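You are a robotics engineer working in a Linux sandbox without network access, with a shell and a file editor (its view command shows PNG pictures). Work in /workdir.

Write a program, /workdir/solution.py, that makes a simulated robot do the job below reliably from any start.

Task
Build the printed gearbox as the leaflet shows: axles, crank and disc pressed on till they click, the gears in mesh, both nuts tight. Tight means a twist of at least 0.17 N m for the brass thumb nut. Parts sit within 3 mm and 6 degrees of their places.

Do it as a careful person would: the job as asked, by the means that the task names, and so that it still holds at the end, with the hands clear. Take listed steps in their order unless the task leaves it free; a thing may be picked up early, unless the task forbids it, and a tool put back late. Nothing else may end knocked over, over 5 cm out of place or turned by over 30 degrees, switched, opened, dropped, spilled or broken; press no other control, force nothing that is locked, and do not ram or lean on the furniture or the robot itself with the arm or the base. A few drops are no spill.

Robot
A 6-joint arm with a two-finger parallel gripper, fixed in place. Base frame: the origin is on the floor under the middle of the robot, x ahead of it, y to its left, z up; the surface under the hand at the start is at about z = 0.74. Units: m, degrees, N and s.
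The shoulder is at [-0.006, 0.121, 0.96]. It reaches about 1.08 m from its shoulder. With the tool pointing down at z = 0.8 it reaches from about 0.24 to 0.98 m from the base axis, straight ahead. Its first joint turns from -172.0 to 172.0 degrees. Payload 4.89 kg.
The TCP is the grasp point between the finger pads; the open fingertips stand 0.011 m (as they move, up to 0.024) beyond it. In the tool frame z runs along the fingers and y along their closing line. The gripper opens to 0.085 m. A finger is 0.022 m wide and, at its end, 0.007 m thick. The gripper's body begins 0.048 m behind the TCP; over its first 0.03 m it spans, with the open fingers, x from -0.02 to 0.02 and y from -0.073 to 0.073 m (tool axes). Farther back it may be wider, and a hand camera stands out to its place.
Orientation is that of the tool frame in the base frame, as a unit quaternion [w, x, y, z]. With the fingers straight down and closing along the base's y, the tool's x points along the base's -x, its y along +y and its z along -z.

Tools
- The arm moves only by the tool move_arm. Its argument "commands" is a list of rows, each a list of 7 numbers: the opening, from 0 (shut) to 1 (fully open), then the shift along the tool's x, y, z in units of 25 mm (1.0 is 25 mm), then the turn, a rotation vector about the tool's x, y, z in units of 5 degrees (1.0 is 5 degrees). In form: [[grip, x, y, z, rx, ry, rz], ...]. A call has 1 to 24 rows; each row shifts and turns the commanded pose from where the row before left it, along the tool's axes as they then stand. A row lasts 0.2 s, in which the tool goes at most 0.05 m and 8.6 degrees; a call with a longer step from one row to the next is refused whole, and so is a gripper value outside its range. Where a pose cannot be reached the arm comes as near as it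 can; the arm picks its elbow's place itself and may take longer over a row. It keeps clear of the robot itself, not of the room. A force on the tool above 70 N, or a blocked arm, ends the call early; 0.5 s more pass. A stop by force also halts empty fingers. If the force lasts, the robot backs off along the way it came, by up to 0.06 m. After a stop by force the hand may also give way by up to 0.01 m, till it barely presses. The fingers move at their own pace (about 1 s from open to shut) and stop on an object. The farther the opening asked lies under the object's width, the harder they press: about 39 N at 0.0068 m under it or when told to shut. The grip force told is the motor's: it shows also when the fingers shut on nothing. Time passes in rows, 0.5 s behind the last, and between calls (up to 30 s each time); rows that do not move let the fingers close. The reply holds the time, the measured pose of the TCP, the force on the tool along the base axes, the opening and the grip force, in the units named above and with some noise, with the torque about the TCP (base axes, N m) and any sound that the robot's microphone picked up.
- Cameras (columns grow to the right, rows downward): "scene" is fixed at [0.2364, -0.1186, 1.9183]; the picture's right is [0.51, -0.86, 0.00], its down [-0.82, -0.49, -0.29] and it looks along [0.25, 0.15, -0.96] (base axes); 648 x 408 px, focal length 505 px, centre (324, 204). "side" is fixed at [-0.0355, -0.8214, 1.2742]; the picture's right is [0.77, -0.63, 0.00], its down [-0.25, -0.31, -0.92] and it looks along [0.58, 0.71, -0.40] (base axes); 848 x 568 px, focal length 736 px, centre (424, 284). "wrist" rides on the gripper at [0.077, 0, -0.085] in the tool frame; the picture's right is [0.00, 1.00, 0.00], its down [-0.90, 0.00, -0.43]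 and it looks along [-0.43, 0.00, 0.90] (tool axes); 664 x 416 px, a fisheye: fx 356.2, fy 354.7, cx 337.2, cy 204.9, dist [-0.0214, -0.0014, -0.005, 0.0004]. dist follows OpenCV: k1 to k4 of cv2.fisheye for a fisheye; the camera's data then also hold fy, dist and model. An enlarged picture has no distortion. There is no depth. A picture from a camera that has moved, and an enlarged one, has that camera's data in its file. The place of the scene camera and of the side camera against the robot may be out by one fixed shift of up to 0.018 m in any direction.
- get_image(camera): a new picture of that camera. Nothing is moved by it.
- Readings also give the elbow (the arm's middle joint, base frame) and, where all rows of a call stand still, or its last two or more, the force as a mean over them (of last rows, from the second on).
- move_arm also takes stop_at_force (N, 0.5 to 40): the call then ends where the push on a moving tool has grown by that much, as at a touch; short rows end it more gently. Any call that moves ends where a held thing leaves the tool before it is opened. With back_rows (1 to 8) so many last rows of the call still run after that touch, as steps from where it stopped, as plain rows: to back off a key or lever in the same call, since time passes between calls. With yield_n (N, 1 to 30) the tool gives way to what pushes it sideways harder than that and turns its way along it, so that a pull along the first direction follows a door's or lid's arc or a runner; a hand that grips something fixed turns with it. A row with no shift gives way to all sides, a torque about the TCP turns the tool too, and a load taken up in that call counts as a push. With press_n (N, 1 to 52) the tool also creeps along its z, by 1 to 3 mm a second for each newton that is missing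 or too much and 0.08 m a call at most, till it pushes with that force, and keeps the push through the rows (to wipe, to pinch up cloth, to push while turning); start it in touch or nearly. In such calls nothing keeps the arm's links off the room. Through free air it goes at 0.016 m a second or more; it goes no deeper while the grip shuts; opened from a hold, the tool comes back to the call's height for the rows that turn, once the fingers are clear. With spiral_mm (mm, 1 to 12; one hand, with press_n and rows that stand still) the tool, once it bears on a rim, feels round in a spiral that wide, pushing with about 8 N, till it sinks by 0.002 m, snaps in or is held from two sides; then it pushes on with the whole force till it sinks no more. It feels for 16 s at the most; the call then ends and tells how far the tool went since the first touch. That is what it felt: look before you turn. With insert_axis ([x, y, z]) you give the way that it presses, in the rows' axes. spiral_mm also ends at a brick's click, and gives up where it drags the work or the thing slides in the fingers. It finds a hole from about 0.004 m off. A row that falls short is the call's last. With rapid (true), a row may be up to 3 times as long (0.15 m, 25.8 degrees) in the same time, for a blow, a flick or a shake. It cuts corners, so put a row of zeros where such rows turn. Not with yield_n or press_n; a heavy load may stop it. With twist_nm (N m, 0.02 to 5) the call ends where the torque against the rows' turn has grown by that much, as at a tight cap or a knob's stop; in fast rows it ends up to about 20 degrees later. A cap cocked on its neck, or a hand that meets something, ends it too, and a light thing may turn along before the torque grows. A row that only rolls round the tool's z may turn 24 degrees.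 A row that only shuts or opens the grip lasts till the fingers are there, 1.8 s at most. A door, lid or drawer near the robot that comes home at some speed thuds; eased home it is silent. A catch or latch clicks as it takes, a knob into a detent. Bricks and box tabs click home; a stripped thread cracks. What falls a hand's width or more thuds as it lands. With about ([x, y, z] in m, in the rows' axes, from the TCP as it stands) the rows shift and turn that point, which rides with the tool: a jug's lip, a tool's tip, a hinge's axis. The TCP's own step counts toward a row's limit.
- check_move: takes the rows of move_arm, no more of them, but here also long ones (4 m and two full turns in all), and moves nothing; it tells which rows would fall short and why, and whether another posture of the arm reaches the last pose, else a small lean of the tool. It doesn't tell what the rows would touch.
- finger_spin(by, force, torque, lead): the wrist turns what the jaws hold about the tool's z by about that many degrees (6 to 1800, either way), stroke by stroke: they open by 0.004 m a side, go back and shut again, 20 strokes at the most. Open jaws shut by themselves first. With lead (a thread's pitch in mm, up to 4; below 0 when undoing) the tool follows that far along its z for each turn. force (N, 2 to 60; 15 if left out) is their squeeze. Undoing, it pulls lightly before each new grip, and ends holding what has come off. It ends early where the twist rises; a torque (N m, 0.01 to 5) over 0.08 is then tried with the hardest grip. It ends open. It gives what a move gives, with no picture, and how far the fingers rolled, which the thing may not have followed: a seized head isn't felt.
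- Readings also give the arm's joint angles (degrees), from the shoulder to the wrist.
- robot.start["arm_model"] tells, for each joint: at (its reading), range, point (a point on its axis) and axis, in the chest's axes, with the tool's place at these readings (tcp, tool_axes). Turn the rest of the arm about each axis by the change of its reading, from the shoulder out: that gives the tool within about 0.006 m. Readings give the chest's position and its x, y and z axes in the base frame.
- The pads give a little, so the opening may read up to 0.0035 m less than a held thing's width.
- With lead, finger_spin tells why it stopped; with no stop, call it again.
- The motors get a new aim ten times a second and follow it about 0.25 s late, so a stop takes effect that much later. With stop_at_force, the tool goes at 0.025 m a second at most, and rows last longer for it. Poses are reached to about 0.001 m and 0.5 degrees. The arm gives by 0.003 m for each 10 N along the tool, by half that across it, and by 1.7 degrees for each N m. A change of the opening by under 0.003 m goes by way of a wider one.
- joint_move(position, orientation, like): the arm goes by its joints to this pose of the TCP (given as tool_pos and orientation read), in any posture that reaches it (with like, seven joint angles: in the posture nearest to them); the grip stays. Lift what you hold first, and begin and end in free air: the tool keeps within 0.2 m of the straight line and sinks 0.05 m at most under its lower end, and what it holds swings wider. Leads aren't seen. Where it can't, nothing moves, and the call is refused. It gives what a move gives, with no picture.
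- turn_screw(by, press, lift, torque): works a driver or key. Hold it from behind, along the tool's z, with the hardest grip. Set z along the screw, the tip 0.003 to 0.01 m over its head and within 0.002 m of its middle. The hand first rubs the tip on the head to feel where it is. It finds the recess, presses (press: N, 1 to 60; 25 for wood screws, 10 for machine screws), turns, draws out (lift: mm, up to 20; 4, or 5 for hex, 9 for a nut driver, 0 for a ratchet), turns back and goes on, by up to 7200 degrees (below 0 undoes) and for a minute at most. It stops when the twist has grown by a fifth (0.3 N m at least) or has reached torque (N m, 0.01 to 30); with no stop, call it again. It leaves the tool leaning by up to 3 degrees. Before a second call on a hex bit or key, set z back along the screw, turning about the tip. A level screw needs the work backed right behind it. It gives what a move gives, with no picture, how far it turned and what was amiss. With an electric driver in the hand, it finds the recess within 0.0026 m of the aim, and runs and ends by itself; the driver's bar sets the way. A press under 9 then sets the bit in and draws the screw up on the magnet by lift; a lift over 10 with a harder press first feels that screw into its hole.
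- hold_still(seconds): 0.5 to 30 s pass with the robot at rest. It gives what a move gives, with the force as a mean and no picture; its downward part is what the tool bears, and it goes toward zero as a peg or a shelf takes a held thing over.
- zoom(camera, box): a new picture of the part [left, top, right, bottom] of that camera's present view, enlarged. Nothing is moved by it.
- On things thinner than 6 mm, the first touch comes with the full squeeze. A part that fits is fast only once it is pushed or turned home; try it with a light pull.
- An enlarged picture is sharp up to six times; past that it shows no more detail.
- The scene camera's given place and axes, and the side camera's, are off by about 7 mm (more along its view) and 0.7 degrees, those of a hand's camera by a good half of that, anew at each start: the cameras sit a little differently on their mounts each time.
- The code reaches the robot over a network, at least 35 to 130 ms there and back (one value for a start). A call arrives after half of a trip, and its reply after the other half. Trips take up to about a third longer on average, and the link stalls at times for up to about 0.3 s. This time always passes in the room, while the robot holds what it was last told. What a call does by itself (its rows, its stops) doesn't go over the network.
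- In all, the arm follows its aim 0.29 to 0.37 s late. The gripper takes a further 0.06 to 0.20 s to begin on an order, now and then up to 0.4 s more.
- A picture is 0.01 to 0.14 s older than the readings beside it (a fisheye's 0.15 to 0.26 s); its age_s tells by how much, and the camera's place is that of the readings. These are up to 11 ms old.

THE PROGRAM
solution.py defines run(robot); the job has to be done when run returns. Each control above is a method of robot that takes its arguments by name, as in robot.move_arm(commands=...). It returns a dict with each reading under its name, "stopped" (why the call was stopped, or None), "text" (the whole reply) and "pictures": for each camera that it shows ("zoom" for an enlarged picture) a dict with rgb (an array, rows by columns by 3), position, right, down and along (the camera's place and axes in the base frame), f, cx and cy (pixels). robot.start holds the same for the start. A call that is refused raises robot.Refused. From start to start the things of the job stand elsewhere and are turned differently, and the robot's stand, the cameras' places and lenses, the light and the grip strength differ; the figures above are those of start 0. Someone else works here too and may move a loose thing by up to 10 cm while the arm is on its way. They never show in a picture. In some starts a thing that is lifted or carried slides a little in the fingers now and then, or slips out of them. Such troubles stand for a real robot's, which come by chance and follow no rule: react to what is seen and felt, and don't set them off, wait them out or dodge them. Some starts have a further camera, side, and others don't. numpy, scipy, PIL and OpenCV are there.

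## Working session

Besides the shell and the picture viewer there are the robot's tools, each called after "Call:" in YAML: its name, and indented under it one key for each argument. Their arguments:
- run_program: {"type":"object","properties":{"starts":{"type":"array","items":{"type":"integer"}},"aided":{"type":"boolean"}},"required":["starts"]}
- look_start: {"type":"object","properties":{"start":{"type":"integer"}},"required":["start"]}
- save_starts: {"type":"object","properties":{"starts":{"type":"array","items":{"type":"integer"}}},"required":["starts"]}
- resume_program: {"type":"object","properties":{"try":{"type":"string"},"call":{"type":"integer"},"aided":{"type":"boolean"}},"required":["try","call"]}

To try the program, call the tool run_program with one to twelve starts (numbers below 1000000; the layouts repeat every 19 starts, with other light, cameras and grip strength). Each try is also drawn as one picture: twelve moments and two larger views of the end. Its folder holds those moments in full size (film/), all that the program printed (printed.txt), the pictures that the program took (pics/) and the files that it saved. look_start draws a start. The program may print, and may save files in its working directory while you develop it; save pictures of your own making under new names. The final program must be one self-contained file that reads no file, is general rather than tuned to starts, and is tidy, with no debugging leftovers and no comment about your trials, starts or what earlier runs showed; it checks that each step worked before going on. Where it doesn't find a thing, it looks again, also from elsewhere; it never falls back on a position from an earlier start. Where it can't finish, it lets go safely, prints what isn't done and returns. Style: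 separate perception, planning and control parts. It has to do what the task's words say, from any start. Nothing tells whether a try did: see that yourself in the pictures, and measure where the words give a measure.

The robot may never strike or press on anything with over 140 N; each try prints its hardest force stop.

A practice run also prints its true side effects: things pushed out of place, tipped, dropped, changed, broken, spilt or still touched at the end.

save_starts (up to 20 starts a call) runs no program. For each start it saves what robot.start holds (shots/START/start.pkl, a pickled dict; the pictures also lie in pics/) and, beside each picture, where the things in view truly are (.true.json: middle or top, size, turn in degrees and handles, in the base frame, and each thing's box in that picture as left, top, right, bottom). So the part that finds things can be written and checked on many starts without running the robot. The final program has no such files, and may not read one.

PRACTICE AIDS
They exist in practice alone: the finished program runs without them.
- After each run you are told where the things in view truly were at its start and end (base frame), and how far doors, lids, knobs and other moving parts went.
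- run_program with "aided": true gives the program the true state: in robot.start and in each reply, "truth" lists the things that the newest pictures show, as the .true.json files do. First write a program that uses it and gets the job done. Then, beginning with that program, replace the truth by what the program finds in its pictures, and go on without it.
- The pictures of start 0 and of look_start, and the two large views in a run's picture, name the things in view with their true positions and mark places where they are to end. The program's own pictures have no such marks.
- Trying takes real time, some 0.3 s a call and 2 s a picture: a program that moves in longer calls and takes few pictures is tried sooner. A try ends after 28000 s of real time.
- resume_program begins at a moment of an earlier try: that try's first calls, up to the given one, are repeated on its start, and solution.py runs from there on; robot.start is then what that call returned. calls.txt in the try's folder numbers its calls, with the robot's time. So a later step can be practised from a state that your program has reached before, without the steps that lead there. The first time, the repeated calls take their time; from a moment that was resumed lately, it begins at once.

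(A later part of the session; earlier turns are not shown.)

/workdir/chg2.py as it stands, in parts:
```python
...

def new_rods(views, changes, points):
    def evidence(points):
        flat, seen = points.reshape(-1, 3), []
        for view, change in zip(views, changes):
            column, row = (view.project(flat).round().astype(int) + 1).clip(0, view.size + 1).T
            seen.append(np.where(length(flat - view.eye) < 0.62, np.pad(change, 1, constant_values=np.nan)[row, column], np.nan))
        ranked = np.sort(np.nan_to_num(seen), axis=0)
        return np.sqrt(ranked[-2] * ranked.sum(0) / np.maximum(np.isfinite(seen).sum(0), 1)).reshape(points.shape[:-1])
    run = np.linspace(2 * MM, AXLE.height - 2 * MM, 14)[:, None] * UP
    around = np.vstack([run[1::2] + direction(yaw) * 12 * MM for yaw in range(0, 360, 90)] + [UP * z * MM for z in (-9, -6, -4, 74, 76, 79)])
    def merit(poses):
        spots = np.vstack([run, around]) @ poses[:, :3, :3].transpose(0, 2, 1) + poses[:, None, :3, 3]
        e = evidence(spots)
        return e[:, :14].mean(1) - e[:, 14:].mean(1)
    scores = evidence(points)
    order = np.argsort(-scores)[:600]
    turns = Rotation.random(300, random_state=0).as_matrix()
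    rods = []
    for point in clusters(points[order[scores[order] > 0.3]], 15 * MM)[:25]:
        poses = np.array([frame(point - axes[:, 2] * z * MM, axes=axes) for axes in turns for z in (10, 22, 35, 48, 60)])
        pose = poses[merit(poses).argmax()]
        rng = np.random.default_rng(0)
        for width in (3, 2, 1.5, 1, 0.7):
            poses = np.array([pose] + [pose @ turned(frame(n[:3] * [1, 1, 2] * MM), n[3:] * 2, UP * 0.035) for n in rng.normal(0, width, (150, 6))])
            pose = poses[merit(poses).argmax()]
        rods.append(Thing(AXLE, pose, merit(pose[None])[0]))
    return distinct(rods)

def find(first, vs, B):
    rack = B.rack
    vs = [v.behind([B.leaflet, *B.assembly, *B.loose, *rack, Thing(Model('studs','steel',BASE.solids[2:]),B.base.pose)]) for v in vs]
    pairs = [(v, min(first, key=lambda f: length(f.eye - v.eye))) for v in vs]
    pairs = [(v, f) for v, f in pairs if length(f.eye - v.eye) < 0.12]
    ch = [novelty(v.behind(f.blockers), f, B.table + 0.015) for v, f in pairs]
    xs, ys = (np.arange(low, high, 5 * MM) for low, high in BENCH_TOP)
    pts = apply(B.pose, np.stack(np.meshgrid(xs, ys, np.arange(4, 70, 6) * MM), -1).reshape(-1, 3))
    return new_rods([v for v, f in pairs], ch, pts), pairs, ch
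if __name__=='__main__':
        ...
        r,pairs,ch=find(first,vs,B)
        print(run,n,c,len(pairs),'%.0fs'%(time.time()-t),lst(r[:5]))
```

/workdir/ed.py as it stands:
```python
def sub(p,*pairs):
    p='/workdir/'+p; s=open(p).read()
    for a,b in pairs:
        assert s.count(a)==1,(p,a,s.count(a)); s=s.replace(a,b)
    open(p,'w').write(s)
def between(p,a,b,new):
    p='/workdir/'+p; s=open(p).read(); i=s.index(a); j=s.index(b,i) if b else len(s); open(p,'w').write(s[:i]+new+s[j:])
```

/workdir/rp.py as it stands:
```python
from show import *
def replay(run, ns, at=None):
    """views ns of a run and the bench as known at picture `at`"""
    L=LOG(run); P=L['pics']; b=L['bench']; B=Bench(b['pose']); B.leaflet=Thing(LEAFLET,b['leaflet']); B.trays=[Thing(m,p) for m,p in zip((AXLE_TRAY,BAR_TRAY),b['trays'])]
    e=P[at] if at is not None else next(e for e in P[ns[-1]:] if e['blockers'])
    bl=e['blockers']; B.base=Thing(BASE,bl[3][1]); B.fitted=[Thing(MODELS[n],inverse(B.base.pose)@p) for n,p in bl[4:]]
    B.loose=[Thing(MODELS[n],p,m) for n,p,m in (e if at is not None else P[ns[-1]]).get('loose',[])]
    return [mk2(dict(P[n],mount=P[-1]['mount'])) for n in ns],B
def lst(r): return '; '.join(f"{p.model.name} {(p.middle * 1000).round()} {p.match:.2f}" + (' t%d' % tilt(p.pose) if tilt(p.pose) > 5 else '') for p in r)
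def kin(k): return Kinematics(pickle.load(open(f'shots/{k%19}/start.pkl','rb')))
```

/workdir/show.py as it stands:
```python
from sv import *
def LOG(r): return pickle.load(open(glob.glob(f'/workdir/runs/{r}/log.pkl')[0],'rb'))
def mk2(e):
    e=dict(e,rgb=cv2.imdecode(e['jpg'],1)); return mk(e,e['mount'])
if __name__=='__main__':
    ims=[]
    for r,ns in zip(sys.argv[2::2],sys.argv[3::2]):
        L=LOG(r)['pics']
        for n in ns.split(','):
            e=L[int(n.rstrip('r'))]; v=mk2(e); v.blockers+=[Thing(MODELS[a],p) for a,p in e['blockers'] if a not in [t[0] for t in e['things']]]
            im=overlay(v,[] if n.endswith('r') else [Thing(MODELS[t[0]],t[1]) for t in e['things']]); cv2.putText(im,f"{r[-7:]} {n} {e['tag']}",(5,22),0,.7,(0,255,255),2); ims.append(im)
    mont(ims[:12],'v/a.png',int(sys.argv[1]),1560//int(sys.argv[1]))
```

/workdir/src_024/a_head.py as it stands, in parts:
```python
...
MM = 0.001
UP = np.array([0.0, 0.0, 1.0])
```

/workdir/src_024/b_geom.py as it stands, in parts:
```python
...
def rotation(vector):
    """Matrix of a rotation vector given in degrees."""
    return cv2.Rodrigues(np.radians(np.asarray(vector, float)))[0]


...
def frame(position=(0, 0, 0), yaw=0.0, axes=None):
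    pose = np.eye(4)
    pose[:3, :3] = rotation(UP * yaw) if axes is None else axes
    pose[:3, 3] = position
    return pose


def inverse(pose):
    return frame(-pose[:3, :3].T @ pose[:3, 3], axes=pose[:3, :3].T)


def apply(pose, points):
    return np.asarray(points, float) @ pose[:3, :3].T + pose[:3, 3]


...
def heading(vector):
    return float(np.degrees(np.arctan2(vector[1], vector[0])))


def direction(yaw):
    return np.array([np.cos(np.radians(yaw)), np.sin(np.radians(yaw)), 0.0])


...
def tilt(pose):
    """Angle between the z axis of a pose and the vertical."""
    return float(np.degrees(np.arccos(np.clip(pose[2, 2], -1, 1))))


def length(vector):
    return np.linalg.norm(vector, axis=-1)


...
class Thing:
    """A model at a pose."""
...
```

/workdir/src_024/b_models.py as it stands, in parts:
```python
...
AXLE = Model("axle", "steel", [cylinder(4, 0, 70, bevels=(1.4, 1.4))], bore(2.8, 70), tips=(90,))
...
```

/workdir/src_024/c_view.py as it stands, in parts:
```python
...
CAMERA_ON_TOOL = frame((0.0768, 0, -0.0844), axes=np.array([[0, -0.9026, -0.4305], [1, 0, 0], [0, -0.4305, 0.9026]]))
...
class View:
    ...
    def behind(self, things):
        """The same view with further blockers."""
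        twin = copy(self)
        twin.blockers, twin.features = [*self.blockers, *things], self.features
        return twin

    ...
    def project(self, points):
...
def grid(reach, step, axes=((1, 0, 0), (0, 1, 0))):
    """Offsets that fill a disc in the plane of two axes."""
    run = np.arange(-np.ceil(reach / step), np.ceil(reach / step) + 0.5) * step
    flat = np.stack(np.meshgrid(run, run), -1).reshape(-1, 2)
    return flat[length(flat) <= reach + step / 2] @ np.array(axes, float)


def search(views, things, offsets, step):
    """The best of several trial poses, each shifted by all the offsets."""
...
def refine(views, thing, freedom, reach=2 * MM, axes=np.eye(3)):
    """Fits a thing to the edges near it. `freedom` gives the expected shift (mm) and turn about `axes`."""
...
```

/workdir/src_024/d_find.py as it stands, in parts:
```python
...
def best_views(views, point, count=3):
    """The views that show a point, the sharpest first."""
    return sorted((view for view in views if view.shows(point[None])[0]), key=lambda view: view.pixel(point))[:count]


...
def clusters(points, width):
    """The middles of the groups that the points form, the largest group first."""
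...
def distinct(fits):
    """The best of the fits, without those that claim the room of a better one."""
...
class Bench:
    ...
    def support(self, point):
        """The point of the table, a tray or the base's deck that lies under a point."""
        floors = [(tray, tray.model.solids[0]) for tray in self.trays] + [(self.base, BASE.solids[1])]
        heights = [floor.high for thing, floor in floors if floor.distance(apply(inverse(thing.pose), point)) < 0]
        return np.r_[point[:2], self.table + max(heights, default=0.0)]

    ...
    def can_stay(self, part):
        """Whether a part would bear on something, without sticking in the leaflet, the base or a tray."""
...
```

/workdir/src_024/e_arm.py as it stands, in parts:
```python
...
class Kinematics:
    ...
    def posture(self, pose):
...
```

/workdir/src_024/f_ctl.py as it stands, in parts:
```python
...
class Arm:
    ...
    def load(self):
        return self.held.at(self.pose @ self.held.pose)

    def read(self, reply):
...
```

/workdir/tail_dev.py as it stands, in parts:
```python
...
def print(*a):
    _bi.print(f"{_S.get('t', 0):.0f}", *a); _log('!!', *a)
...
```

```bash
cd /workdir && python - <<'EOF'
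from ed import *
between('chg2.py',"def new_rods(","def find(",'''def evidence(views, changes, points):
    flat, seen = points.reshape(-1, 3), []
    for view, change in zip(views, changes):
        column, row = (view.project(flat).round().astype(int) + 1).clip(0, view.size + 1).T
        seen.append(np.where(length(flat - view.eye) < 0.62, np.pad(change, 1, constant_values=np.nan)[row, column], np.nan))
    ranked = np.sort(np.nan_to_num(seen), axis=0)
    return np.sqrt(ranked[-2] * ranked.sum(0) / np.maximum(np.isfinite(seen).sum(0), 1)).reshape(points.shape[:-1])

def rod(foot, point):
    way = point - foot
    return Thing(AXLE, frame(foot, axes=rotation(UP * heading(way)) @ rotation((0, np.degrees(np.arctan2(length(way[:2]), way[2])), 0))))

def new_rods(views, changes, points, B, plain):
    inside = np.linspace(2, 68, 14)[:, None] * UP * MM
    around = np.vstack([inside[1::2] + direction(yaw) * 12 * MM for yaw in range(0, 360, 90)] + [UP * z * MM for z in (-9, -6, 76, 79)] * 3)
    def merit(rods):
        e = evidence(views, changes, np.array([apply(r.pose, np.vstack([inside, around])) for r in rods]))
        return e[:, :14].mean(1) - e[:, 14:].mean(1)
    scores = evidence(views, changes, points)
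    order = np.argsort(-scores)[:1500]
    rods = []
    for point in clusters(points[order[scores[order] > 0.3]], 10 * MM)[:40]:
        feet = [B.support(point + offset) + UP * 3 * MM for offset in grid(66 * MM, 5 * MM)]
        trials = [rod(foot, point) for foot in feet if length(foot - point) < AXLE.height and foot[2] < point[2] + 4 * MM]
        if not trials: continue
        m = merit(trials); best = trials[m.argmax()]
        rng = np.random.default_rng(0)
        for width in (3, 2, 1):
            foot, top = best.position, apply(best.pose, UP * AXLE.height)
            trials = [best] + [rod(foot + n[0] * [1, 1, 0], top + n[1]) for n in rng.normal(0, width * MM, (150, 2, 3))]
            m = merit(trials); best = trials[m.argmax()]
        best.match = m.max(); rods.append(best)
    out = []
    for r in sorted(rods, key=lambda r: -r.match)[:12]:
        near = best_views(plain, r.middle, 4); f = r
        for reach in (3 * MM, 1.5 * MM): f = refine(near, f, (2, 2, 2, 6, 6, 6), reach)
        f.info = (r.match, merit([f])[0], f.match); f.match = np.sqrt(max(0, merit([f])[0]) * f.match); out.append(f)
    return distinct(out)

''')
sub('chg2.py',("ch, pts), pairs","ch, pts, B, [v.behind(B.fixed) for v in vs]), pairs"),("lst(r[:5]))","''.join('\\n     %s %s %s'%(lst([x]),np.round(x.info,2),B.can_stay(x)) for x in r[:4]))"))
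EOF
python chg2.py
```

```text
024_start1 65 (615, 223, 756) 9 6s 
     axle [613. 237. 768.] 0.47 t32 [0.65 0.54 0.42] True
024_start1 80 (615, 223, 756) 8 7s 
     axle [494. 156. 786.] 0.41 t39 [0.51 0.39 0.42] False
     axle [608. 179. 799.] 0.41 t17 [0.51 0.48 0.35] True
     axle [616. 120. 773.] 0.39 t12 [0.63 0.42 0.36] False
     axle [300. 277. 757.] 0.34 t60 [0.58 0.39 0.29] True
024_start5 70 (552, -233, 759) 9 6s 
     axle [ 552. -233.  756.] 0.62 t62 [0.56 0.52 0.74] True
024_start5 171 (552, -232, 759) 9 6s 
     axle [ 551. -234.  754.] 0.58 t56 [0.56 0.49 0.69] True
     axle [ 534. -208.  768.] 0.29 t44 [0.41 0.24 0.37] False
024_start6 129 (776, 291, 790) 9 7s 
     axle [776. 291. 791.] 0.61 t23 [0.55 0.55 0.67] False
     axle [373. 461. 767.] 0.40 t48 [0.47 0.35 0.45] True
     axle [713. 264. 783.] 0.29 t51 [0.47 0.35 0.24] True
024_start79 106 (696, 176, 781) 8 7s 
     axle [696. 175. 779.] 0.65 [0.64 0.57 0.74] True
     axle [571.  94. 766.] 0.51 t41 [0.6  0.5  0.52] False
     axle [ 613. -131.  773.] 0.46 t18 [0.64 0.58 0.36] True
     axle [ 499. -588.  765.] 0.41 t50 [0.6  0.4  0.42] True
024_start14 104 (747, 37, 755) 9 6s 
     axle [746.  36. 741.] 0.60 t92 [0.49 0.45 0.8 ] False
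```

```bash
cd /workdir && python - <<'EOF'
from ed import *
sub('chg2.py',("key=lambda r: -r.match)[:12]","key=lambda r: -r.match)[:24]"),("    return distinct(out)","    return sorted(out,key=lambda r:-r.match)"),("r[:4]))","r[:8]))"),("f.info = (r.match,","f.info = (tilt(r.pose), r.match,"))
EOF
python chg2.py | awk '/^024/{p=($0 ~ /start1 65|start14/)} p'; grep -m3 TRUTH <(awk '$1+0>300' runs/024_start1/trace.txt)
```

```text
024_start1 65 (615, 223, 756) 9 7s 
     axle [613. 237. 768.] 0.47 t32 [34.56  0.65  0.54  0.42] True
     axle [613. 221. 755.] 0.47 t67 [68.62  0.46  0.41  0.54] True
     axle [613. 221. 755.] 0.47 t67 [69.54  0.47  0.41  0.53] True
     axle [611. 223. 737.] 0.47 t100 [92.79  0.51  0.37  0.59] True
     axle [613. 235. 766.] 0.46 t38 [42.81  0.59  0.5   0.44] True
     axle [611. 223. 757.] 0.46 t72 [57.47  0.45  0.4   0.52] True
     axle [613. 240. 770.] 0.46 t27 [30.55  0.65  0.56  0.38] True
     axle [613. 221. 755.] 0.46 t67 [67.45  0.47  0.4   0.53] True
024_start14 104 (747, 37, 755) 9 8s 
     axle [746.  36. 741.] 0.60 t92 [91.73  0.49  0.45  0.8 ] False
     axle [746.  37. 755.] 0.56 t69 [72.16  0.5   0.45  0.7 ] True
     axle [746.  37. 755.] 0.56 t69 [72.97  0.5   0.45  0.7 ] True
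     axle [746.  37. 755.] 0.56 t69 [71.45  0.5   0.45  0.7 ] True
     axle [748.  37. 754.] 0.54 t66 [68.48  0.48  0.42  0.71] True
     axle [747.  37. 754.] 0.53 t101 [102.99   0.46   0.45   0.62] False
     axle [745.  31. 747.] 0.49 t82 [81.22  0.44  0.38  0.64] False
     axle [747.  35. 756.] 0.49 t65 [68.27  0.49  0.42  0.56] True
  838.9    TRUTH [599. 167. 878.] t0 y-134.0; [615. 223. 756.] t69 y1.0; [566. 174. 783.] t0 y-103.0
  841.5    TRUTH [603. 165. 878.] t0 y-134.0; [615. 223. 756.] t69 y1.0; [566. 174. 783.] t0 y-103.0
  843.6    TRUTH [603. 165. 808.] t0 y-134.0; [615. 223. 756.] t69 y1.0; [566. 174. 783.] t0 y-103.0
```

```bash
cd /workdir && python - <<'EOF'
import glob,re,collections
C=collections.Counter()
for f in sorted(glob.glob('runs/02[0-4]_*/trace.txt')+glob.glob('runs/01[789]_*/trace.txt')):
    step=None
    for l in open(f):
        m=re.search('===== (\d+)',l)
        if m: step=int(m.group(1))
        if step is not None and step<4 and 'set_fingers<grasp' in l:
            g,fo=re.search(r'gap (\S+) (\S+)',l).groups()
            if float(fo)>10:
                C[round(float(g)*1000,1)]+=1
                if float(g)<0.0075 and float(g)>0.002: print(f,l[:150])
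print(sorted(C.items()))
EOF
grep -n "anyhow\|fit axle" runs/024_start1/trace.txt | awk '$2+0>700 && $2+0<850' | head -30;  grep -n "pic.*close_up" runs/024_start1/trace.txt | awk '$2+0>760 && $2+0<850' | head
```

```text
[]
376:  790.1  fit axle [457.2 140.8 743.4] yaw 68.6 tilt 90.0 m 0.00
377:  790.1  anyhow 4s axle [459.3 165.5 762.6] yaw 73.9 tilt 95.1 m 0.58
384:  805.9  fit axle [459.2 165.7 765.4] yaw 76.0 tilt 90.0 m 0.38
385:  805.9  anyhow 4s axle [483.1 231.4 742.8] yaw 76.3 tilt 81.0 m 0.61
390:  822.5  fit axle [765.7 544.2 745.4] yaw 0.0 tilt 0.0 m 0.88
396:  827.0  refit axle [765.9 543.9 745.4] yaw 0.0 tilt 0.0 m 0.86 moved [ 0.1 -0.3  0. ]
371:  781.7    pic 104 close_up<examine
373:  785.0    pic 105 close_up<examine
375:  790.1    pic 106 close_up<examine
379:  797.5    pic 107 close_up<examine
381:  800.8    pic 108 close_up<examine
383:  805.9    pic 109 close_up<examine
389:  822.5    pic 111 close_up<examine<stdin>:6: SyntaxWarning: invalid escape sequence '\d'
```

```bash
cd /workdir && python - <<'EOF'
import glob,re,collections
C=collections.Counter()
for f in sorted(glob.glob('runs/02[0-4]_*/trace.txt')+glob.glob('runs/01[789]_*/trace.txt')):
    step=None
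    for l in open(f):
        m=re.search(r'===== (\d+)',l)
        if m: step=int(m.group(1))
        if step is not None and step<4 and 'set_fingers<grasp' not in l and 'grasp<' in l and 'gap' in l: pass
        if step is not None and step<4 and 'grasp' in l and ' gap ' in l:
            g,fo=re.search(r'gap (\S+) (\S+)',l).groups()
            if float(fo)>10:
                C[round(float(g)*1000,1)]+=1
                if float(g)<0.0075 and float(g)>0.002: print(f,l[:150])
print(sorted(C.items()))
EOF
grep -n "grasp" runs/024_start1/trace.txt | tail -12 | cut -c1-200
```

```text
[]
192:  277.6    pic 48 grasp<fetch
395:  827.0    pic 113 grasp<fetch
397:  829.5    send<grasp [763.4 542.9 814.8]  F [-0.3, 1.1, -0.3] Mz -0.02 gap 0.0218 0.0  
399:  831.0    pic 114 grasp<fetch
563: 1184.2    pic 152 grasp<fetch
565: 1186.0    send<grasp [484.8 234.4 787.5]  F [-0.7, -0.1, -0.5] Mz 0.01 gap 0.0218 0.0  
605: 1260.3    pic 163 grasp<fetch
607: 1262.8    send<grasp [491.9 191.7 831. ]  F [-0.3, 0.2, 0.6] Mz 0.04 gap 0.022 0.2  
609: 1264.3    pic 164 grasp<fetch
668: 1355.0    pic 178 grasp<fetch
670: 1356.8    send<grasp [709.5 263.5 765.1]  F [-0.8, -0.1, -0.4] Mz -0.01 gap 0.0223 0.1  
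673: 1358.4    pic 179 grasp<fetch
```

```bash
cd /workdir && sed -n '560,570p;603,614p' runs/024_start1/trace.txt | cut -c1-220; python - <<'EOF'
import glob,re,collections
C=collections.Counter()
for f in sorted(glob.glob('runs/02[0-4]_*/trace.txt')+glob.glob('runs/01[789]_*/trace.txt')):
    step=None; L=open(f).read().split('\n')
    for i,l in enumerate(L):
        m=re.search(r'===== (\d+)',l)
        if m: step=int(m.group(1))
        if step is not None and step<4 and 'send<grasp' in l:
            m=re.search(r'gap (\S+) (\S+)',L[i+1])
            if m and float(m.group(2))>10:
                g=float(m.group(1)); C[round(g*1000,1)]+=1
                if 0.002<g<0.0075: print(f,L[i+1][:150])
print(sorted(C.items()))
EOF
```

```text
 1181.3    send<travel [488.1 231.1 802.9]  F [-0.1, 0.1, 0.0] Mz 0.0 gap 0.0218 0.0  
 1182.6    send<travel [488.1 231.1 803.2]  F [-0.8, 0.1, -0.6] Mz 0.01 gap 0.0218 0.1  
 1184.2    send<travel [488.1 231.1 803.1]  F [0.1, 0.2, 0.4] Mz 0.0 gap 0.0218 0.0  
 1184.2    pic 152 grasp<fetch
 1184.2  refit axle [465.4 168.7 765.4] yaw 74.5 tilt 90.0 m 0.38 moved [-1.7  3.1  0. ]
 1186.0    send<grasp [484.8 234.4 787.5]  F [-0.7, -0.1, -0.5] Mz 0.01 gap 0.0218 0.0  
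 1187.6    send<set_fingers [484.8 234.4 787.6]  F [-0.3, -0.2, -0.3] Mz -0.03 gap 0.0001 18.0  
 1187.6 !! the axle at x = 58 mm: the fingers did not shut on it as they should
 1189.1    send<set_fingers [484.8 234.4 787.6]  F [0.7, -0.3, 0.1] Mz -0.02 gap 0.0099 0.0  
 1191.3    send<rise [485.2 234.4 866.3]  F [-0.5, -0.4, -0.5] Mz 0.04 gap 0.0099 0.1  
 1193.4    send<set_fingers [485.3 234.4 866.2]  F [0.0, 0.2, -1.0] Mz 0.0 gap 0.0848 0.0  
 1257.4    send<set_fingers [496.2 187.8 899.8]  F [0.5, -0.5, -0.1] Mz -0.03 gap 0.022 0.2  
 1260.3    send<travel [491.8 195.8 863.1]  F [0.1, -0.2, 0.0] Mz 0.01 gap 0.022 0.0  
 1260.3    pic 163 grasp<fetch
 1260.3  refit axle [491.9 192.9 761.4] yaw 0.0 tilt 0.0 m 0.29 moved [ 0.5 -1.5  0. ]
 1262.8    send<grasp [491.9 191.7 831. ]  F [-0.3, 0.2, 0.6] Mz 0.04 gap 0.022 0.2  
 1264.3    send<set_fingers [491.9 192.7 831.4]  F [-0.2, 2.7, 1.6] Mz 0.0 gap 0.006 21.5  
 1264.3    pic 164 grasp<fetch
 1264.3  in hand  axle SLID moved [0.1 0.9 0. ] tilt 0.0 m 0.72 (was 0.29)
 1266.0    send<fetch [492.6 193.8 857.5] held@[-95.1   2.4  26.3] F [2.3, -0.8, -7.7] Mz -0.02 gap 0.006 21.3  
 1267.5    send<fetch [492.6 193.8 857.6] held@[-95.1   2.4  26.4] F [2.4, -0.1, -7.7] Mz 0.0 gap 0.006 21.7  
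 1270.7    send<travel [641.7 154.  911.7] held@[59.6  0.5 80.5] F [-0.1, 0.7, -6.3] Mz 0.0 gap 0.006 21.4  
 1272.5    send<_sight2 [630.3 167.1 873.3] held@[45.4 10.5 42.1] F [-0.9, -0.6, -5.8] Mz -0.01 gap 0.006 22.0  
runs/017_start26/trace.txt   107.8    send<set_fingers [665.9 314.4 814.1]  F [-0.2, 0.2, 0.1] Mz 0.02 gap 0.0074 23.8  
runs/017_start26/trace.txt   141.2    send<set_fingers [666.2 374.9 811.9]  F [-0.1, 0.6, -1.2] Mz -0.03 gap 0.0072 24.0  
runs/017_start36/trace.txt   237.0    send<set_fingers [815.  393.5 815.3]  F [-0.2, 0.1, -0.7] Mz 0.02 gap 0.0072 29.4  
runs/017_start37/trace.txt   223.5    send<set_fingers [767.1 397.3 813.9]  F [0.0, 0.0, 0.9] Mz -0.02 gap 0.0074 41.0  
runs/018_start39/trace.txt   160.5    send<set_fingers [765.7 484.4 813.5]  F [0.2, -0.4, -0.2] Mz 0.04 gap 0.0071 20.9  
runs/018_start42/trace.txt   133.9    send<set_fingers [765.2 323.  813.9]  F [-0.7, 0.3, 0.2] Mz 0.02 gap 0.0074 23.0  
runs/018_start43/trace.txt   165.7    send<set_fingers [ 916.2 -232.   812.8]  F [0.2, 0.5, 1.4] Mz 0.01 gap 0.0073 34.6  
runs/018_start43/trace.txt   200.9    send<set_fingers [ 960.1 -190.2  814.6]  F [0.5, -0.2, 2.2] Mz 0.03 gap 0.0074 34.7  
runs/018_start44/trace.txt    96.0    send<set_fingers [603.2 481.1 813.6]  F [0.5, 0.2, 0.2] Mz -0.03 gap 0.0074 21.0  
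runs/018_start44/trace.txt   248.7    send<set_fingers [770.1 306.1 789.1]  F [-1.0, -0.3, -0.7] Mz -0.03 gap 0.0074 20.6  
runs/018_start48/trace.txt    90.4    send<set_fingers [765.1 265.8 814.1]  F [-0.1, 0.0, 0.6] Mz 0.01 gap 0.0074 43.7  
runs/018_start49/trace.txt   300.9    send<set_fingers [716.4 264.4 814.2]  F [-0.3, 0.9, 0.3] Mz -0.01 gap 0.0074 29.6  
runs/018_start50/trace.txt   191.6    send<set_fingers [815.6 433.9 812. ]  F [-0.4, -0.2, 0.4] Mz 0.01 gap 0.0072 38.4  
runs/018_start50/trace.txt   231.7    send<set_fingers [813.6 492.5 813.6]  F [-1.7, 1.1, -0.4] Mz 0.03 gap 0.0074 39.0  
runs/019_start49/trace.txt   359.1    send<set_fingers [717.4 445.4 813.3]  F [-0.7, -0.9, -0.4] Mz -0.01 gap 0.0074 29.8  
runs/020_start0/trace.txt   170.9    send<set_fingers [665.7 335.  814.8]  F [0.1, 0.1, -1.0] Mz 0.01 gap 0.0073 38.4  
runs/020_start13/trace.txt    89.8    send<set_fingers [716.8 364.1 814.5]  F [-0.2, 0.2, -0.2] Mz 0.01 gap 0.0073 31.4  
runs/020_start13/trace.txt   123.8    send<set_fingers [716.3 423.7 813.3]  F [-0.5, 0.5, 0.2] Mz 0.02 gap 0.0074 31.7  
runs/020_start13/trace.txt   158.2    send<set_fingers [716.  483.9 813.8]  F [0.0, -0.2, 0.0] Mz -0.02 gap 0.0073 31.8  
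runs/020_start16/trace.txt   163.7    send<set_fingers [677.2 336.5 814.1]  F [0.9, 0.2, 0.7] Mz 0.02 gap 0.0074 31.9  
runs/020_start5/trace.txt   195.6    send<set_fingers [ 960.9 -190.2  813.3]  F [-0.5, 1.0, -0.7] Mz -0.01 gap 0.0074 39.6  
runs/021_start6/trace.txt   140.7    send<set_fingers [561.4 525.1 812.8]  F [-0.1, 0.7, 0.6] Mz -0.04 gap 0.0074 23.6  
runs/021_start64/trace.txt   195.3    send<set_fingers [667.  494.6 813.9]  F [1.4, -0.1, 0.8] Mz 0.0 gap 0.0074 21.5  
runs/021_start8/trace.txt   205.0    send<set_fingers [817.5 344.9 813.3]  F [-1.1, 0.8, -0.5] Mz 0.01 gap 0.0074 42.8  
runs/024_start1/trace.txt  1264.3    send<set_fingers [491.9 192.7 831.4]  F [-0.2, 2.7, 1.6] Mz 0.0 gap 0.006 21.5  
runs/024_start11/trace.txt   374.4    send<set_fingers [716.2 385.8 814.4]  F [0.2, 0.4, -0.5] Mz 0.0 gap 0.0073 44.0  
runs/024_start11/trace.txt   928.4    send<set_fingers [556.2 -28.6 788.2]  F [-0.4, 0.4, -0.5] Mz -0.03 gap 0.0074 44.0  
runs/024_start14/trace.txt   863.3    send<set_fingers [733.2  38.7 774.8]  F [0.4, 0.1, 0.5] Mz 0.01 gap 0.0074 21.9  
runs/024_start14/trace.txt   991.1    send<set_fingers [563.3  42.7 765.7]  F [1.0, 0.3, -0.6] Mz 0.01 gap 0.0074 21.6 ['hardest press of base, trunk or arm so far: 79 N', 'stop
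runs/024_start17/trace.txt   209.7    send<set_fingers [815.5 274.8 813.3]  F [-0.6, 0.0, -0.2] Mz 0.03 gap 0.0073 32.1  
runs/024_start5/trace.txt   983.4    send<set_fingers [ 960.1 -191.   813.1]  F [-0.1, 0.5, 1.0] Mz 0.01 gap 0.0074 39.7  
[(0.0, 1), (0.1, 1), (6.0, 1), (7.1, 1), (7.2, 3), (7.3, 6), (7.4, 20), (7.5, 36), (7.6, 47), (7.7, 32), (7.8, 23), (7.9, 17), (8.0, 23), (8.1, 14), (8.2, 7), (8.3, 1)]
```

```bash
cd /workdir && grep -l "hardest press" runs/*/trace.txt runs/*/printed.txt runs/*/calls.txt 2>/dev/null; grep -n "hardest press" runs/024_start14/trace.txt | head -2 | cut -c1-400; n=$(grep -n "hardest press" runs/024_start14/trace.txt | head -1 | cut -d: -f1); sed -n "$((n-30)),$((n+6))p" runs/024_start14/trace.txt | cut -c1-260
```

```text
runs/020_start14/trace.txt
runs/024_start14/trace.txt
493:  884.1    send<lower [672.   35.8 825.6] held@[57.9  0.3  9.9] F [0.4, 0.0, -0.5] Mz 0.0 gap 0.0074 22.0 ['the forearm leant on something, up to 72 N', 'hardest press of base, trunk or arm so far: 69 N', 'stops so far: 1'] stopped in row 7: the arm was blocked (forearm on something outside); the commanded pose is now the measured one
494:  885.5    send<sink [671.8  34.8 821.2] held@[58.9  0.1  5.5] F [0.7, -0.6, 0.3] Mz 0.02 gap 0.0074 21.5 ['hardest press of base, trunk or arm so far: 69 N', 'stops so far: 1'] 
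  829.3    send<travel [749.6  29.7 858.5]  F [-0.1, 0.1, -0.5] Mz 0.01 gap 0.0851 0.0  
  829.3    pic 124 close_up<examine
  829.3  fit axle [710.2  33.7 743.3] yaw -0.2 tilt 90.0 m 0.32
  829.3  anyhow 4s axle [779.1  33.3 742.8] yaw -16.1 tilt 69.5 m 0.82
  829.3    pic 125 revisit<choose
  829.3  grip 20s pitch 0 yaw -7 held [-45.9   0.   31.6] w 0.008 o 0.022 direct True cost 11.0
  855.6    send<set_fingers [749.6  29.8 858.9]  F [0.6, 0.4, -0.8] Mz -0.04 gap 0.0216 0.1  
  859.6    send<travel [733.1  39.2 804.2]  F [0.1, 0.2, -0.6] Mz 0.02 gap 0.0216 0.1  
  859.6    pic 126 grasp<fetch
  859.6  refit axle [779.   33.4 742.8] yaw -16.0 tilt 69.5 m 0.91 moved [-0.1  0.1  0. ]
  861.8    send<grasp [733.2  38.8 774.8]  F [0.0, -0.1, -0.2] Mz 0.0 gap 0.0216 0.1  
  863.3    send<set_fingers [733.2  38.7 774.8]  F [0.4, 0.1, 0.5] Mz 0.01 gap 0.0074 21.9  
  863.3    pic 127 grasp<fetch
  863.3  in hand  axle  moved [ 0.1 -0.2 -0. ] tilt 69.5 m 0.79 (was 0.91)
  864.9    send<fetch [733.3  38.8 804.3] held@[65.2 93.6 11.2] F [0.5, 0.4, -0.7] Mz 0.04 gap 0.0074 22.2  
  870.6    send<travel [689.1  35.9 899.6] held@[ 53.  -15.7  86.4] F [0.7, 0.6, -0.2] Mz -0.04 gap 0.0074 21.9  
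  873.9    send<travel [672.5  35.2 895.7] held@[58.6 -0.  79.9] F [0.2, 0.0, 0.5] Mz 0.01 gap 0.0074 22.1  
  873.9    TRUTH [686.  38. 877.] t180 y43.0; [686.  78. 783.] t180 y114.0; [685. 117. 783.] t180 y19.0
  873.9    pic 128 sight<_sight2
  873.9  in hand  axle SLID moved [-0.   0.1 -1.1] tilt 0.0 m 0.67 (was 0.79)
  873.9  base True base [684.9  97.7 739.3] yaw -89.6 tilt 0.0 m 0.80
  876.0    send<sink [673.5  35.2 828.7] held@[59.   0.2 13.3] F [0.1, -0.4, -0.7] Mz 0.03 gap 0.0074 21.8  
  876.0    TRUTH [687.  38. 809.] t180 y43.0; [686.  78. 783.] t180 y114.0; [685. 117. 783.] t180 y19.0
  876.0    pic 129 sight<_sight2
  876.0  in hand  axle SLID moved [ 0.  -0.2  1. ] tilt 0.0 m 0.55 (was 0.67)
  876.0  base True base [684.5  97.5 739.3] yaw -89.6 tilt 0.0 m 0.85
  877.5    send<sink [672.4  35.3 825.4] held@[58.3  0.3  9.6] F [0.2, 0.8, 0.3] Mz -0.01 gap 0.0074 21.8  
  878.8    send<sink [672.5  35.3 820.9] held@[58.5  1.   5.3] F [-0.3, -0.1, -0.6] Mz 0.02 gap 0.0074 21.8  
  880.1    send<sink [672.3  35.3 825.1] held@[58.4  0.8  9.5] F [0.0, 0.5, 0.1] Mz 0.0 gap 0.0074 21.9  
  881.4    send<sink [672.5  35.5 821.6] held@[58.1  0.5  5.9] F [0.2, 0.3, -0.5] Mz 0.02 gap 0.0074 21.9  
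  884.1    send<lower [672.   35.8 825.6] held@[57.9  0.3  9.9] F [0.4, 0.0, -0.5] Mz 0.0 gap 0.0074 22.0 ['the forearm leant on something, up to 72 N', 'hardest press of base, trunk or arm so far: 69 N', 'stops so far: 1'] stopped in row 7: the arm was blocke
  885.5    send<sink [671.8  34.8 821.2] held@[58.9  0.1  5.5] F [0.7, -0.6, 0.3] Mz 0.02 gap 0.0074 21.5 ['hardest press of base, trunk or arm so far: 69 N', 'stops so far: 1'] 
  888.0    send<lower [671.9  35.4 827.3] held@[58.4  0.5 11.7] F [-0.4, -0.8, -0.1] Mz 0.0 gap 0.0074 21.5 ['the forearm leant on something, up to 75 N', 'hardest press of base, trunk or arm so far: 73 N', 'stops so far: 2'] stopped in row 6: the arm was bloc
  889.7    send<sink [670.7  34.5 820.7] held@[59.2 -1.1  5. ] F [0.1, 0.9, 0.2] Mz 0.02 gap 0.0074 21.7 ['hardest press of base, trunk or arm so far: 73 N', 'stops so far: 2'] 
  891.4    send<lower [670.6  34.7 816.2] held@[59.1 -0.9  0.6] F [0.6, -0.3, 1.2] Mz -0.02 gap 0.0074 21.4 ['hardest press of base, trunk or arm so far: 73 N', 'stops so far: 2'] stopped in row 5: the force on the tool changed by as much as was asked; the com
  892.9    send<sink [672.3  36.6 820.8] held@[57.   0.4  5.1] F [-0.2, 0.1, -0.4] Mz 0.03 gap 0.0074 21.6 ['hardest press of base, trunk or arm so far: 73 N', 'stops so far: 2'] 
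  894.9    send<lower [672.1  36.4 814.6] held@[57.4  0.4 -1.1] F [-2.8, -1.2, -0.4] Mz -0.02 gap 0.0074 22.1 ['the forearm leant on something, up to 73 N', 'hardest press of base, trunk or arm so far: 73 N', 'stops so far: 3'] stopped in row 6: the arm was bl
```

```bash
cd /workdir && cat src/e_arm.py
```

```text
# ======================================================================== planning

def hand_axes(yaw, pitch=0.0):
    """Tool axes that point down, leaning by `pitch` about the closing line; the camera looks towards `yaw`."""
    return rotation(UP * yaw) @ np.diag([-1.0, 1.0, -1.0]) @ rotation((0, pitch, 0))


@dataclass
class Posture:
    swivel: float       # the first joint
    roll: float         # the last joint
    stretch: float      # the share of its full length that the arm spans
    reach: float        # the distance of the wrist from the first joint's axis
    skew: float         # how far the tool leans out of the arm's plane
    wrist: np.ndarray   # the middles of the three wrist joints

    def possible(self, slack=0.0):
        return (0.185 - 0.005 * slack < self.stretch < 0.982 + 0.006 * slack and self.reach > 0.2 and abs(self.roll) < 170 + 2 * slack
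                and abs(self.swivel) < 165 and abs(self.skew) < 60)


class Kinematics:
    """Closed-form postures of the arm, with the elbow up as it starts."""

    def __init__(self, start):
        model = start["arm_model"]
        points, side = np.array(model["point"]), np.array(model["axis"][1])
        self.origin = points[0] + start["chest position"]
        offsets = (points - points[0]) @ side
        flat = points - offsets[:, None] * side
        self.upper_arm, self.forearm = length(flat[3] - flat[1]), length(flat[4] - flat[3])
        self.offset, self.wrist_width = offsets[6], offsets[6] - offsets[4]
        self.wrist_length, self.hand_length = length(flat[6] - flat[5]) / np.sqrt(2), length(model["tcp"] - points[6])
        self.hand_length += self.wrist_length

    def posture(self, pose):
        along = pose[:3, 2]
        outer = pose[:3, 3] - along * self.hand_length
        away = outer - self.origin
        swivel = heading(away) - np.degrees(np.arcsin(min(1.0, self.offset / (length(away[:2]) + 1e-9))))
        side = direction(swivel + 90)
        link = np.cross(side, along)
        link /= length(link) + 1e-9
        middle = outer + link * self.wrist_length
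        roll = np.degrees(np.arctan2(np.cross(link, pose[:3, 0]) @ along, link @ pose[:3, 0]))
        inner = middle - side * self.wrist_width
        stretch = length(middle - side * self.offset - self.origin) / (self.upper_arm + self.forearm)
        skew = np.degrees(np.arcsin(side @ along))
        return Posture(swivel, roll, stretch, length(away[:2]), skew, np.array([outer, middle, inner]))

    def blend(self, start, goal, step=45 * MM):
        """Poses on the way to the goal: round the first joint, with the last one turning evenly within its range."""
        first, last = self.posture(start), self.posture(goal)
        spin = (last.swivel - last.roll) - (first.swivel - first.roll)
        lean = rotation_vector((rotation(UP * spin) @ start[:3, :3]).T @ goal[:3, :3])
        ends = np.array([(heading(away), length(away[:2]), away[2]) for away in np.array([start, goal])[:, :3, 3] - self.origin])

        def between(share):
            angle, radius, z = ends[0] + (ends[1] - ends[0]) * share
            pose = frame(self.origin + direction(angle) * radius + UP * z,
                         axes=rotation(UP * spin * share) @ start[:3, :3] @ rotation(lean * share))
            return pose @ frame(yaw=first.roll + (last.roll - first.roll) * share - self.posture(pose).roll)

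        count = 1
        while True:
            poses = [between(share) for share in np.linspace(0, 1, count + 1)]
            steps = [inverse(before) @ after for before, after in zip(poses, poses[1:])]
            excess = max(max(length(one[:3, 3]) / step, length(rotation_vector(one)) / 8) for one in steps)
            if excess <= 1.001:
                return poses[1:]
            count = int(np.ceil(count * excess))

    def drawn_in(self, pose, by=0.0):
        """The pose brought nearer to the robot by at least so much, and till it is within reach."""
        inward = -direction(heading(pose[:3, 3] - self.origin))
        pose = shifted(pose, inward * np.clip(self.posture(pose).reach - 0.35, 0, by))
        while self.posture(pose).stretch > 0.982 and self.posture(pose).reach > 0.35:
            pose = shifted(pose, inward * 5 * MM)
        return pose


class Space:
    """The things that the hand has to keep clear of."""

    def __init__(self, kinematics, table, things):
        self.kinematics, self.table, self.things = kinematics, table, things
        self.points = np.vstack([thing.cloud for thing in things] + [np.zeros((0, 3))])

    def keep_near(self, point, reach):
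        self.points = self.points[length(self.points - point) < reach]

    def room(self, pose, gap, load=None, above=-np.inf):
        """The least distance of the hand, the wrist and a load from the table and from what stands `above` a level."""
        hand, wrist = hand_model(round(gap / MM)), self.kinematics.posture(pose).wrist
        points = self.points[self.points[:, 2] > above]
        local = apply(inverse(pose), points)
        near = local[(abs(local[:, :2]) < (0.13, 0.11)).all(1) & (local[:, 2] < 0.05) & (local[:, 2] > -0.22)]
        high = points[points[:, 2] > wrist[:, 2].min() - 0.09]
        gaps = [hand.distance(near), HOUSING.distance(near) - 3 * MM, length(high[:, None] - wrist).ravel() - 0.07]
        if above < self.table:
            corners = apply(pose, np.vstack([hand.corners, HOUSING.corners]))
            gaps += [corners[:, 2] - self.table, wrist[:, 2] - 0.07 - self.table]
        if load is not None:
            near = local[length(local - load.middle) < load.model.radius + load.model.height + 0.02]
            gaps.append(load.model.distance(apply(inverse(load.pose), near)))
        return np.concatenate(gaps + [[0.03]]).min()

    def level_to_pass(self, start, goal, width):
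        """The top of the highest thing, the leaflet aside, near the way between two poses."""
        track = np.array([pose[:2, 3] for pose in [start, *self.kinematics.blend(start, goal)]])
        tops = [self.table]
        for thing in self.things:
            if thing.model is not LEAFLET and length(track - thing.middle[:2]).min() < thing.model.radius + width:
                tops.append(thing.cloud[:, 2].max())
        return max(tops)

    def route(self, start, goal, gap, load=None):
        """Poses that lead to the goal, if possible up, over everything and down; None if there is no clear way."""
        corners = hand_model(round(gap / MM)).corners
        if load is not None:
            corners = np.vstack([corners, load.cloud])
        level = self.level_to_pass(start, goal, 0.12 if load is None else 0.08 + load.model.radius) + 0.02
        given = min(self.room(start, gap, load), self.room(goal, gap, load)) - MM

        def raised(pose, extra, inward):
            lack = level + extra - apply(pose, corners)[:, 2].min()
            return self.kinematics.drawn_in(shifted(pose, UP * max(0, lack)), inward)

        def leaving(pose, manner, extra, inward):
            """The stops from a pose to the height of travel: straight up, aslant, or first back along the fingers."""
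            first = (raised(pose, extra, 0), pose, pose @ frame(-UP * 0.1))[manner]
            return [pose, first, raised(first if manner == 2 else pose, extra, inward)]

        def legs(stops, step):
            return [self.kinematics.blend(here, there, step) for here, there in zip(stops, stops[1:]) if not np.allclose(here, there)]

        detours = ((0, 0), (0.04, 0), (0, 0.1), (0.05, 0.2), (0.1, 0.3), (0.1, 0.5), (-0.1, 0.1))
        for least, (out, down), detour in product((8 * MM, 3 * MM), sorted(product(range(3), repeat=2), key=max), detours):
            stops = leaving(start, out, *detour) + leaving(goal, down, *detour)[::-1]
            if all(self.kinematics.posture(pose).possible(slack=2) and self.room(pose, gap, load) > min(least, given)
                   for leg in legs(stops, 15 * MM) for pose in leg):
                return [pose for leg in legs(stops, 45 * MM) for pose in (*leg, leg[-1])]
        return None

    def lookout(self, target, distance, yaw, pitch=0.0, roll=0.0, bearing=25.0):
        """The pose from which the camera has the target at a distance, `bearing` degrees off the tool's z."""
        axes = hand_axes(yaw, pitch) @ rotation((roll, 0, 0))
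        sight = rotation((0, -bearing, 0)) @ UP * distance
        return frame(target - axes @ (CAMERA_ON_TOOL[:3, 3] + sight), axes=axes)

    def free(self, pose, gap=WIDEST):
        return self.kinematics.posture(pose).possible() and self.room(pose, gap) > 20 * MM

    def viewpoints(self, target, distance, yaw, bearing=25.0, blockers=()):
        """Free poses with a clear sight of the target, those nearest to the wish first."""
        choices = product((1, 1.25, 1.55, 2), range(-180, 180, 20), (0, -10, 10, -20, 20, -30, 30))
        for far, turn, pitch in sorted(choices, key=lambda c: c[0] * 3 + abs(c[1]) / 60 + abs(c[2]) / 14):
            pose = self.lookout(target, distance * far, yaw + turn, pitch, bearing=bearing)
            eye = apply(pose, CAMERA_ON_TOOL[:3, 3])
            if self.free(pose) and not any(thing.hides(target[None], eye)[0] for thing in blockers):
                yield pose
```

```bash
cd /workdir && grep -n "leant" runs/*/trace.txt | cut -c1-250 | awk -F: '{c[$1]++; if(c[$1]<3) print}'; ls runs/024_start14 runs/024_start14/film; grep -n "884\|888" runs/024_start14/calls.txt | head; n=$(grep -n "hardest press" runs/020_start14/trace.txt | head -1 | cut -d: -f1); sed -n "$((n-6)),$((n+2))p" runs/020_start14/trace.txt | cut -c1-330; python - <<'EOF'
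import pickle
s=pickle.load(open('/workdir/shots/14/start.pkl','rb'))
print(s['arm_model']); print(s['elbow'], s['chest position'])
EOF
```

```text
runs/020_start14/trace.txt:524:  664.0    send<park [549.8  60.  785.9] held@[  36.2 -127.6   16.9] F [0.6, 0.0, -1.1] Mz 0.0 gap 0.0554 21.4 ['the forearm leant on something, up to 67 N', 'hardest press of base, trunk or arm so far: 51 N', 'stops so
runs/024_start14/trace.txt:493:  884.1    send<lower [672.   35.8 825.6] held@[57.9  0.3  9.9] F [0.4, 0.0, -0.5] Mz 0.0 gap 0.0074 22.0 ['the forearm leant on something, up to 72 N', 'hardest press of base, trunk or arm so far: 69 N', 'stops so far:
runs/024_start14/trace.txt:495:  888.0    send<lower [671.9  35.4 827.3] held@[58.4  0.5 11.7] F [-0.4, -0.8, -0.1] Mz 0.0 gap 0.0074 21.5 ['the forearm leant on something, up to 75 N', 'hardest press of base, trunk or arm so far: 73 N', 'stops so fa
runs/024_start14:
calls.txt
film
film.png
log.pkl
pics
printed.txt
solution.py
trace.txt

runs/024_start14/film:
00_0s.png
01_24s.png
02_80s.png
03_108s.png
04_154s.png
05_194s.png
06_276s.png
07_354s.png
08_465s.png
09_601s.png
10_902s.png
11_1023s.png
340:340 884.1 s move_arm
342:342 888.0 s move_arm
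  659.0    pic 118 park<fetch
  659.0  in hand  green gear  moved [-0.  -0.1 -0.1] tilt 70.1 m 0.61 (was 0.68)
  662.0    send<travel [548.6  59.9 792.8] held@[  36.5 -128.7   23.8] F [-1.1, 0.7, -0.4] Mz 0.02 gap 0.0554 20.9  
  662.0    TRUTH [565.  61. 789.] t70 y-65.0
  662.0    pic 119 park<fetch
  662.0  in hand  green gear  moved [ 0.  -0.2 -0.1] tilt 69.8 m 0.63 (was 0.61)
  664.0    send<park [549.8  60.  785.9] held@[  36.2 -127.6   16.9] F [0.6, 0.0, -1.1] Mz 0.0 gap 0.0554 21.4 ['the forearm leant on something, up to 67 N', 'hardest press of base, trunk or arm so far: 51 N', 'stops so far: 1'] stopped in row 7: the arm was blocked (forearm on something outside); the commanded pose is now the m
  665.5    send<set_fingers [549.8  60.  786. ]  F [-0.5, -0.9, 0.3] Mz 0.01 gap 0.0658 0.1 ['hardest press of base, trunk or arm so far: 51 N', 'stops so far: 1'] 
  667.5    send<rise [550.   59.9 852.9]  F [-0.6, -0.4, 0.6] Mz -0.03 gap 0.0658 0.0 ['hardest press of base, trunk or arm so far: 51 N', 'stops so far: 1'] 
{'at': [38.23, 1.31, 0.0, 104.61, 105.92, 90.0, 38.22], 'range': [[-170.0, 170.0], [-95.0, 112.0], [0.0, 0.0], [2.0, 164.0], [-66.0, 273.0], [-170.0, 170.0], [-175.0, 175.0]], 'point': [[0.06, 0.0, 0.0], [-0.0254, 0.1084, 0.0], [-0.0254, 0.1084, 0.0], [0.0633, 0.0115, 0.4249], [0.3594, 0.2448, 0.3174], [0.2809, 0.3445, 0.3174], [0.3594, 0.4064, 0.2174]], 'axis': [[0.0, 0.0, 1.0], [-0.6188, 0.7856, 0.0], [0.0, 0.0, 0.0], [-0.6188, 0.7856, 0.0], [0.6188, -0.7856, 0.0], [-0.7856, -0.6188, 0.0], [0.0, 0.0, -1.0]], 'slides': [False, False, False, False, False, False, False], 'tcp': [0.3594, 0.4064, 0.0753], 'tool_axes': [[-1.0, -0.0002, 0.0], [-0.0001, 1.0, 0.0], [0.0, 0.0, -1.0]]}
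[0.0658, 0.0116, 1.388] [-0.0, 0.0001, 0.9599]
```

View /workdir/runs/024_start14/film/10_902s.png

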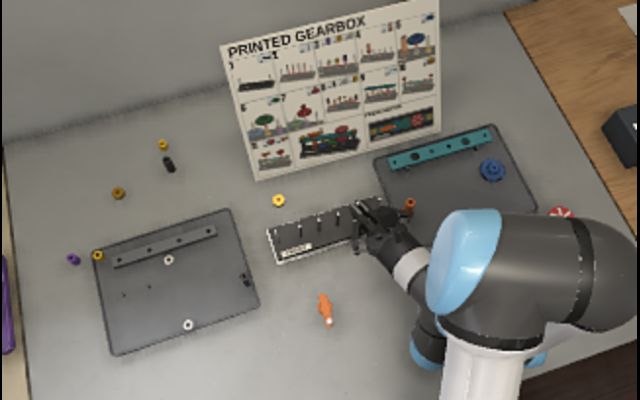

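```bash
cd /workdir && cat > t109.py <<'EOF'
from rp import *
K=kin(14)
for run,n,tcp in (('024_start14',129,(672,35.8,825.6)),('024_start14',129,(672.1,36.4,814.6)),('020_start14',119,(549.8,60,785.9))):
    e=LOG(run)['pics'][n]; pose=e['stated']@inverse(CAMERA_ON_TOOL); pose[:3,3]=np.array(tcp)*MM
    p=K.posture(pose); print(run, 180-tilt(pose), (p.wrist*1000).round(), p.skew, p.stretch)
# lowest wrists in all logs
import glob
R=[]
for f in sorted(glob.glob('runs/0[12][0-9]_*/log.pkl')):
    run=f.split('/')[1]
    if run<'016': continue
    try: P=pickle.load(open(f,'rb'))['pics']
    except Exception: continue
    K=kin(int(run.split('start')[1]))
    for e in P:
        pose=e['stated']@inverse(CAMERA_ON_TOOL); w=K.posture(pose).wrist[:,2].min()
        if w<0.87: R.append((round(w*1000),run,e['n'],e['tag'],round(180-tilt(pose))))
for r in sorted(R)[:25]: print(r)
EOF
python t109.py
```

```text
024_start14 69.33889821195014 [[ 453.  -23.  911.]
 [ 414.   -6.  821.]
 [ 363. -123.  821.]] 35.55785954542404 0.4351007713217175
024_start14 69.33889821195014 [[ 453.  -23.  900.]
 [ 414.   -6.  810.]
 [ 364. -122.  810.]] 35.475549789128586 0.44067552321864495
020_start14 65.02449145803853 [[332.  34. 888.]
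 [288.  51. 800.]
 [240. -66. 800.]] 26.201543552234703 0.30586316451146
(806, '020_start14', 119, 'park<fetch', 65)
(819, '020_start14', 118, 'park<fetch', 65)
(824, '024_start14', 129, 'sight<_sight2', 69)
(826, '024_start14', 131, 'sight<_sight2', 69)
(831, '021_start12', 314, 'park<fetch', 65)
(843, '021_start12', 313, 'park<fetch', 65)
(862, '018_start43', 109, 'grasp<fetch', 50)
(862, '020_start14', 117, 'grasp<fetch', 45)
(863, '019_start59', 244, 'grasp<fetch', 50)
(863, '020_start13', 212, 'grasp<fetch', 45)
(864, '019_start52', 310, 'park<fetch', 55)
(864, '024_start6', 53, 'sight<_sight2', 82)
(865, '021_start12', 403, 'grasp<fetch', 50)
(866, '018_start39', 59, 'sight<line_up', 82)
(866, '020_start13', 187, 'grasp<fetch', 45)
(867, '020_start14', 318, 'grasp<fetch', 45)
(868, '024_start17', 81, 'sight<_sight2', 82)
(869, '024_start14', 138, 'grasp<fetch', 45)
(870, '020_start13', 134, 'grasp<fetch', 60)
(870, '021_start4', 142, 'park<fetch', 54)
```

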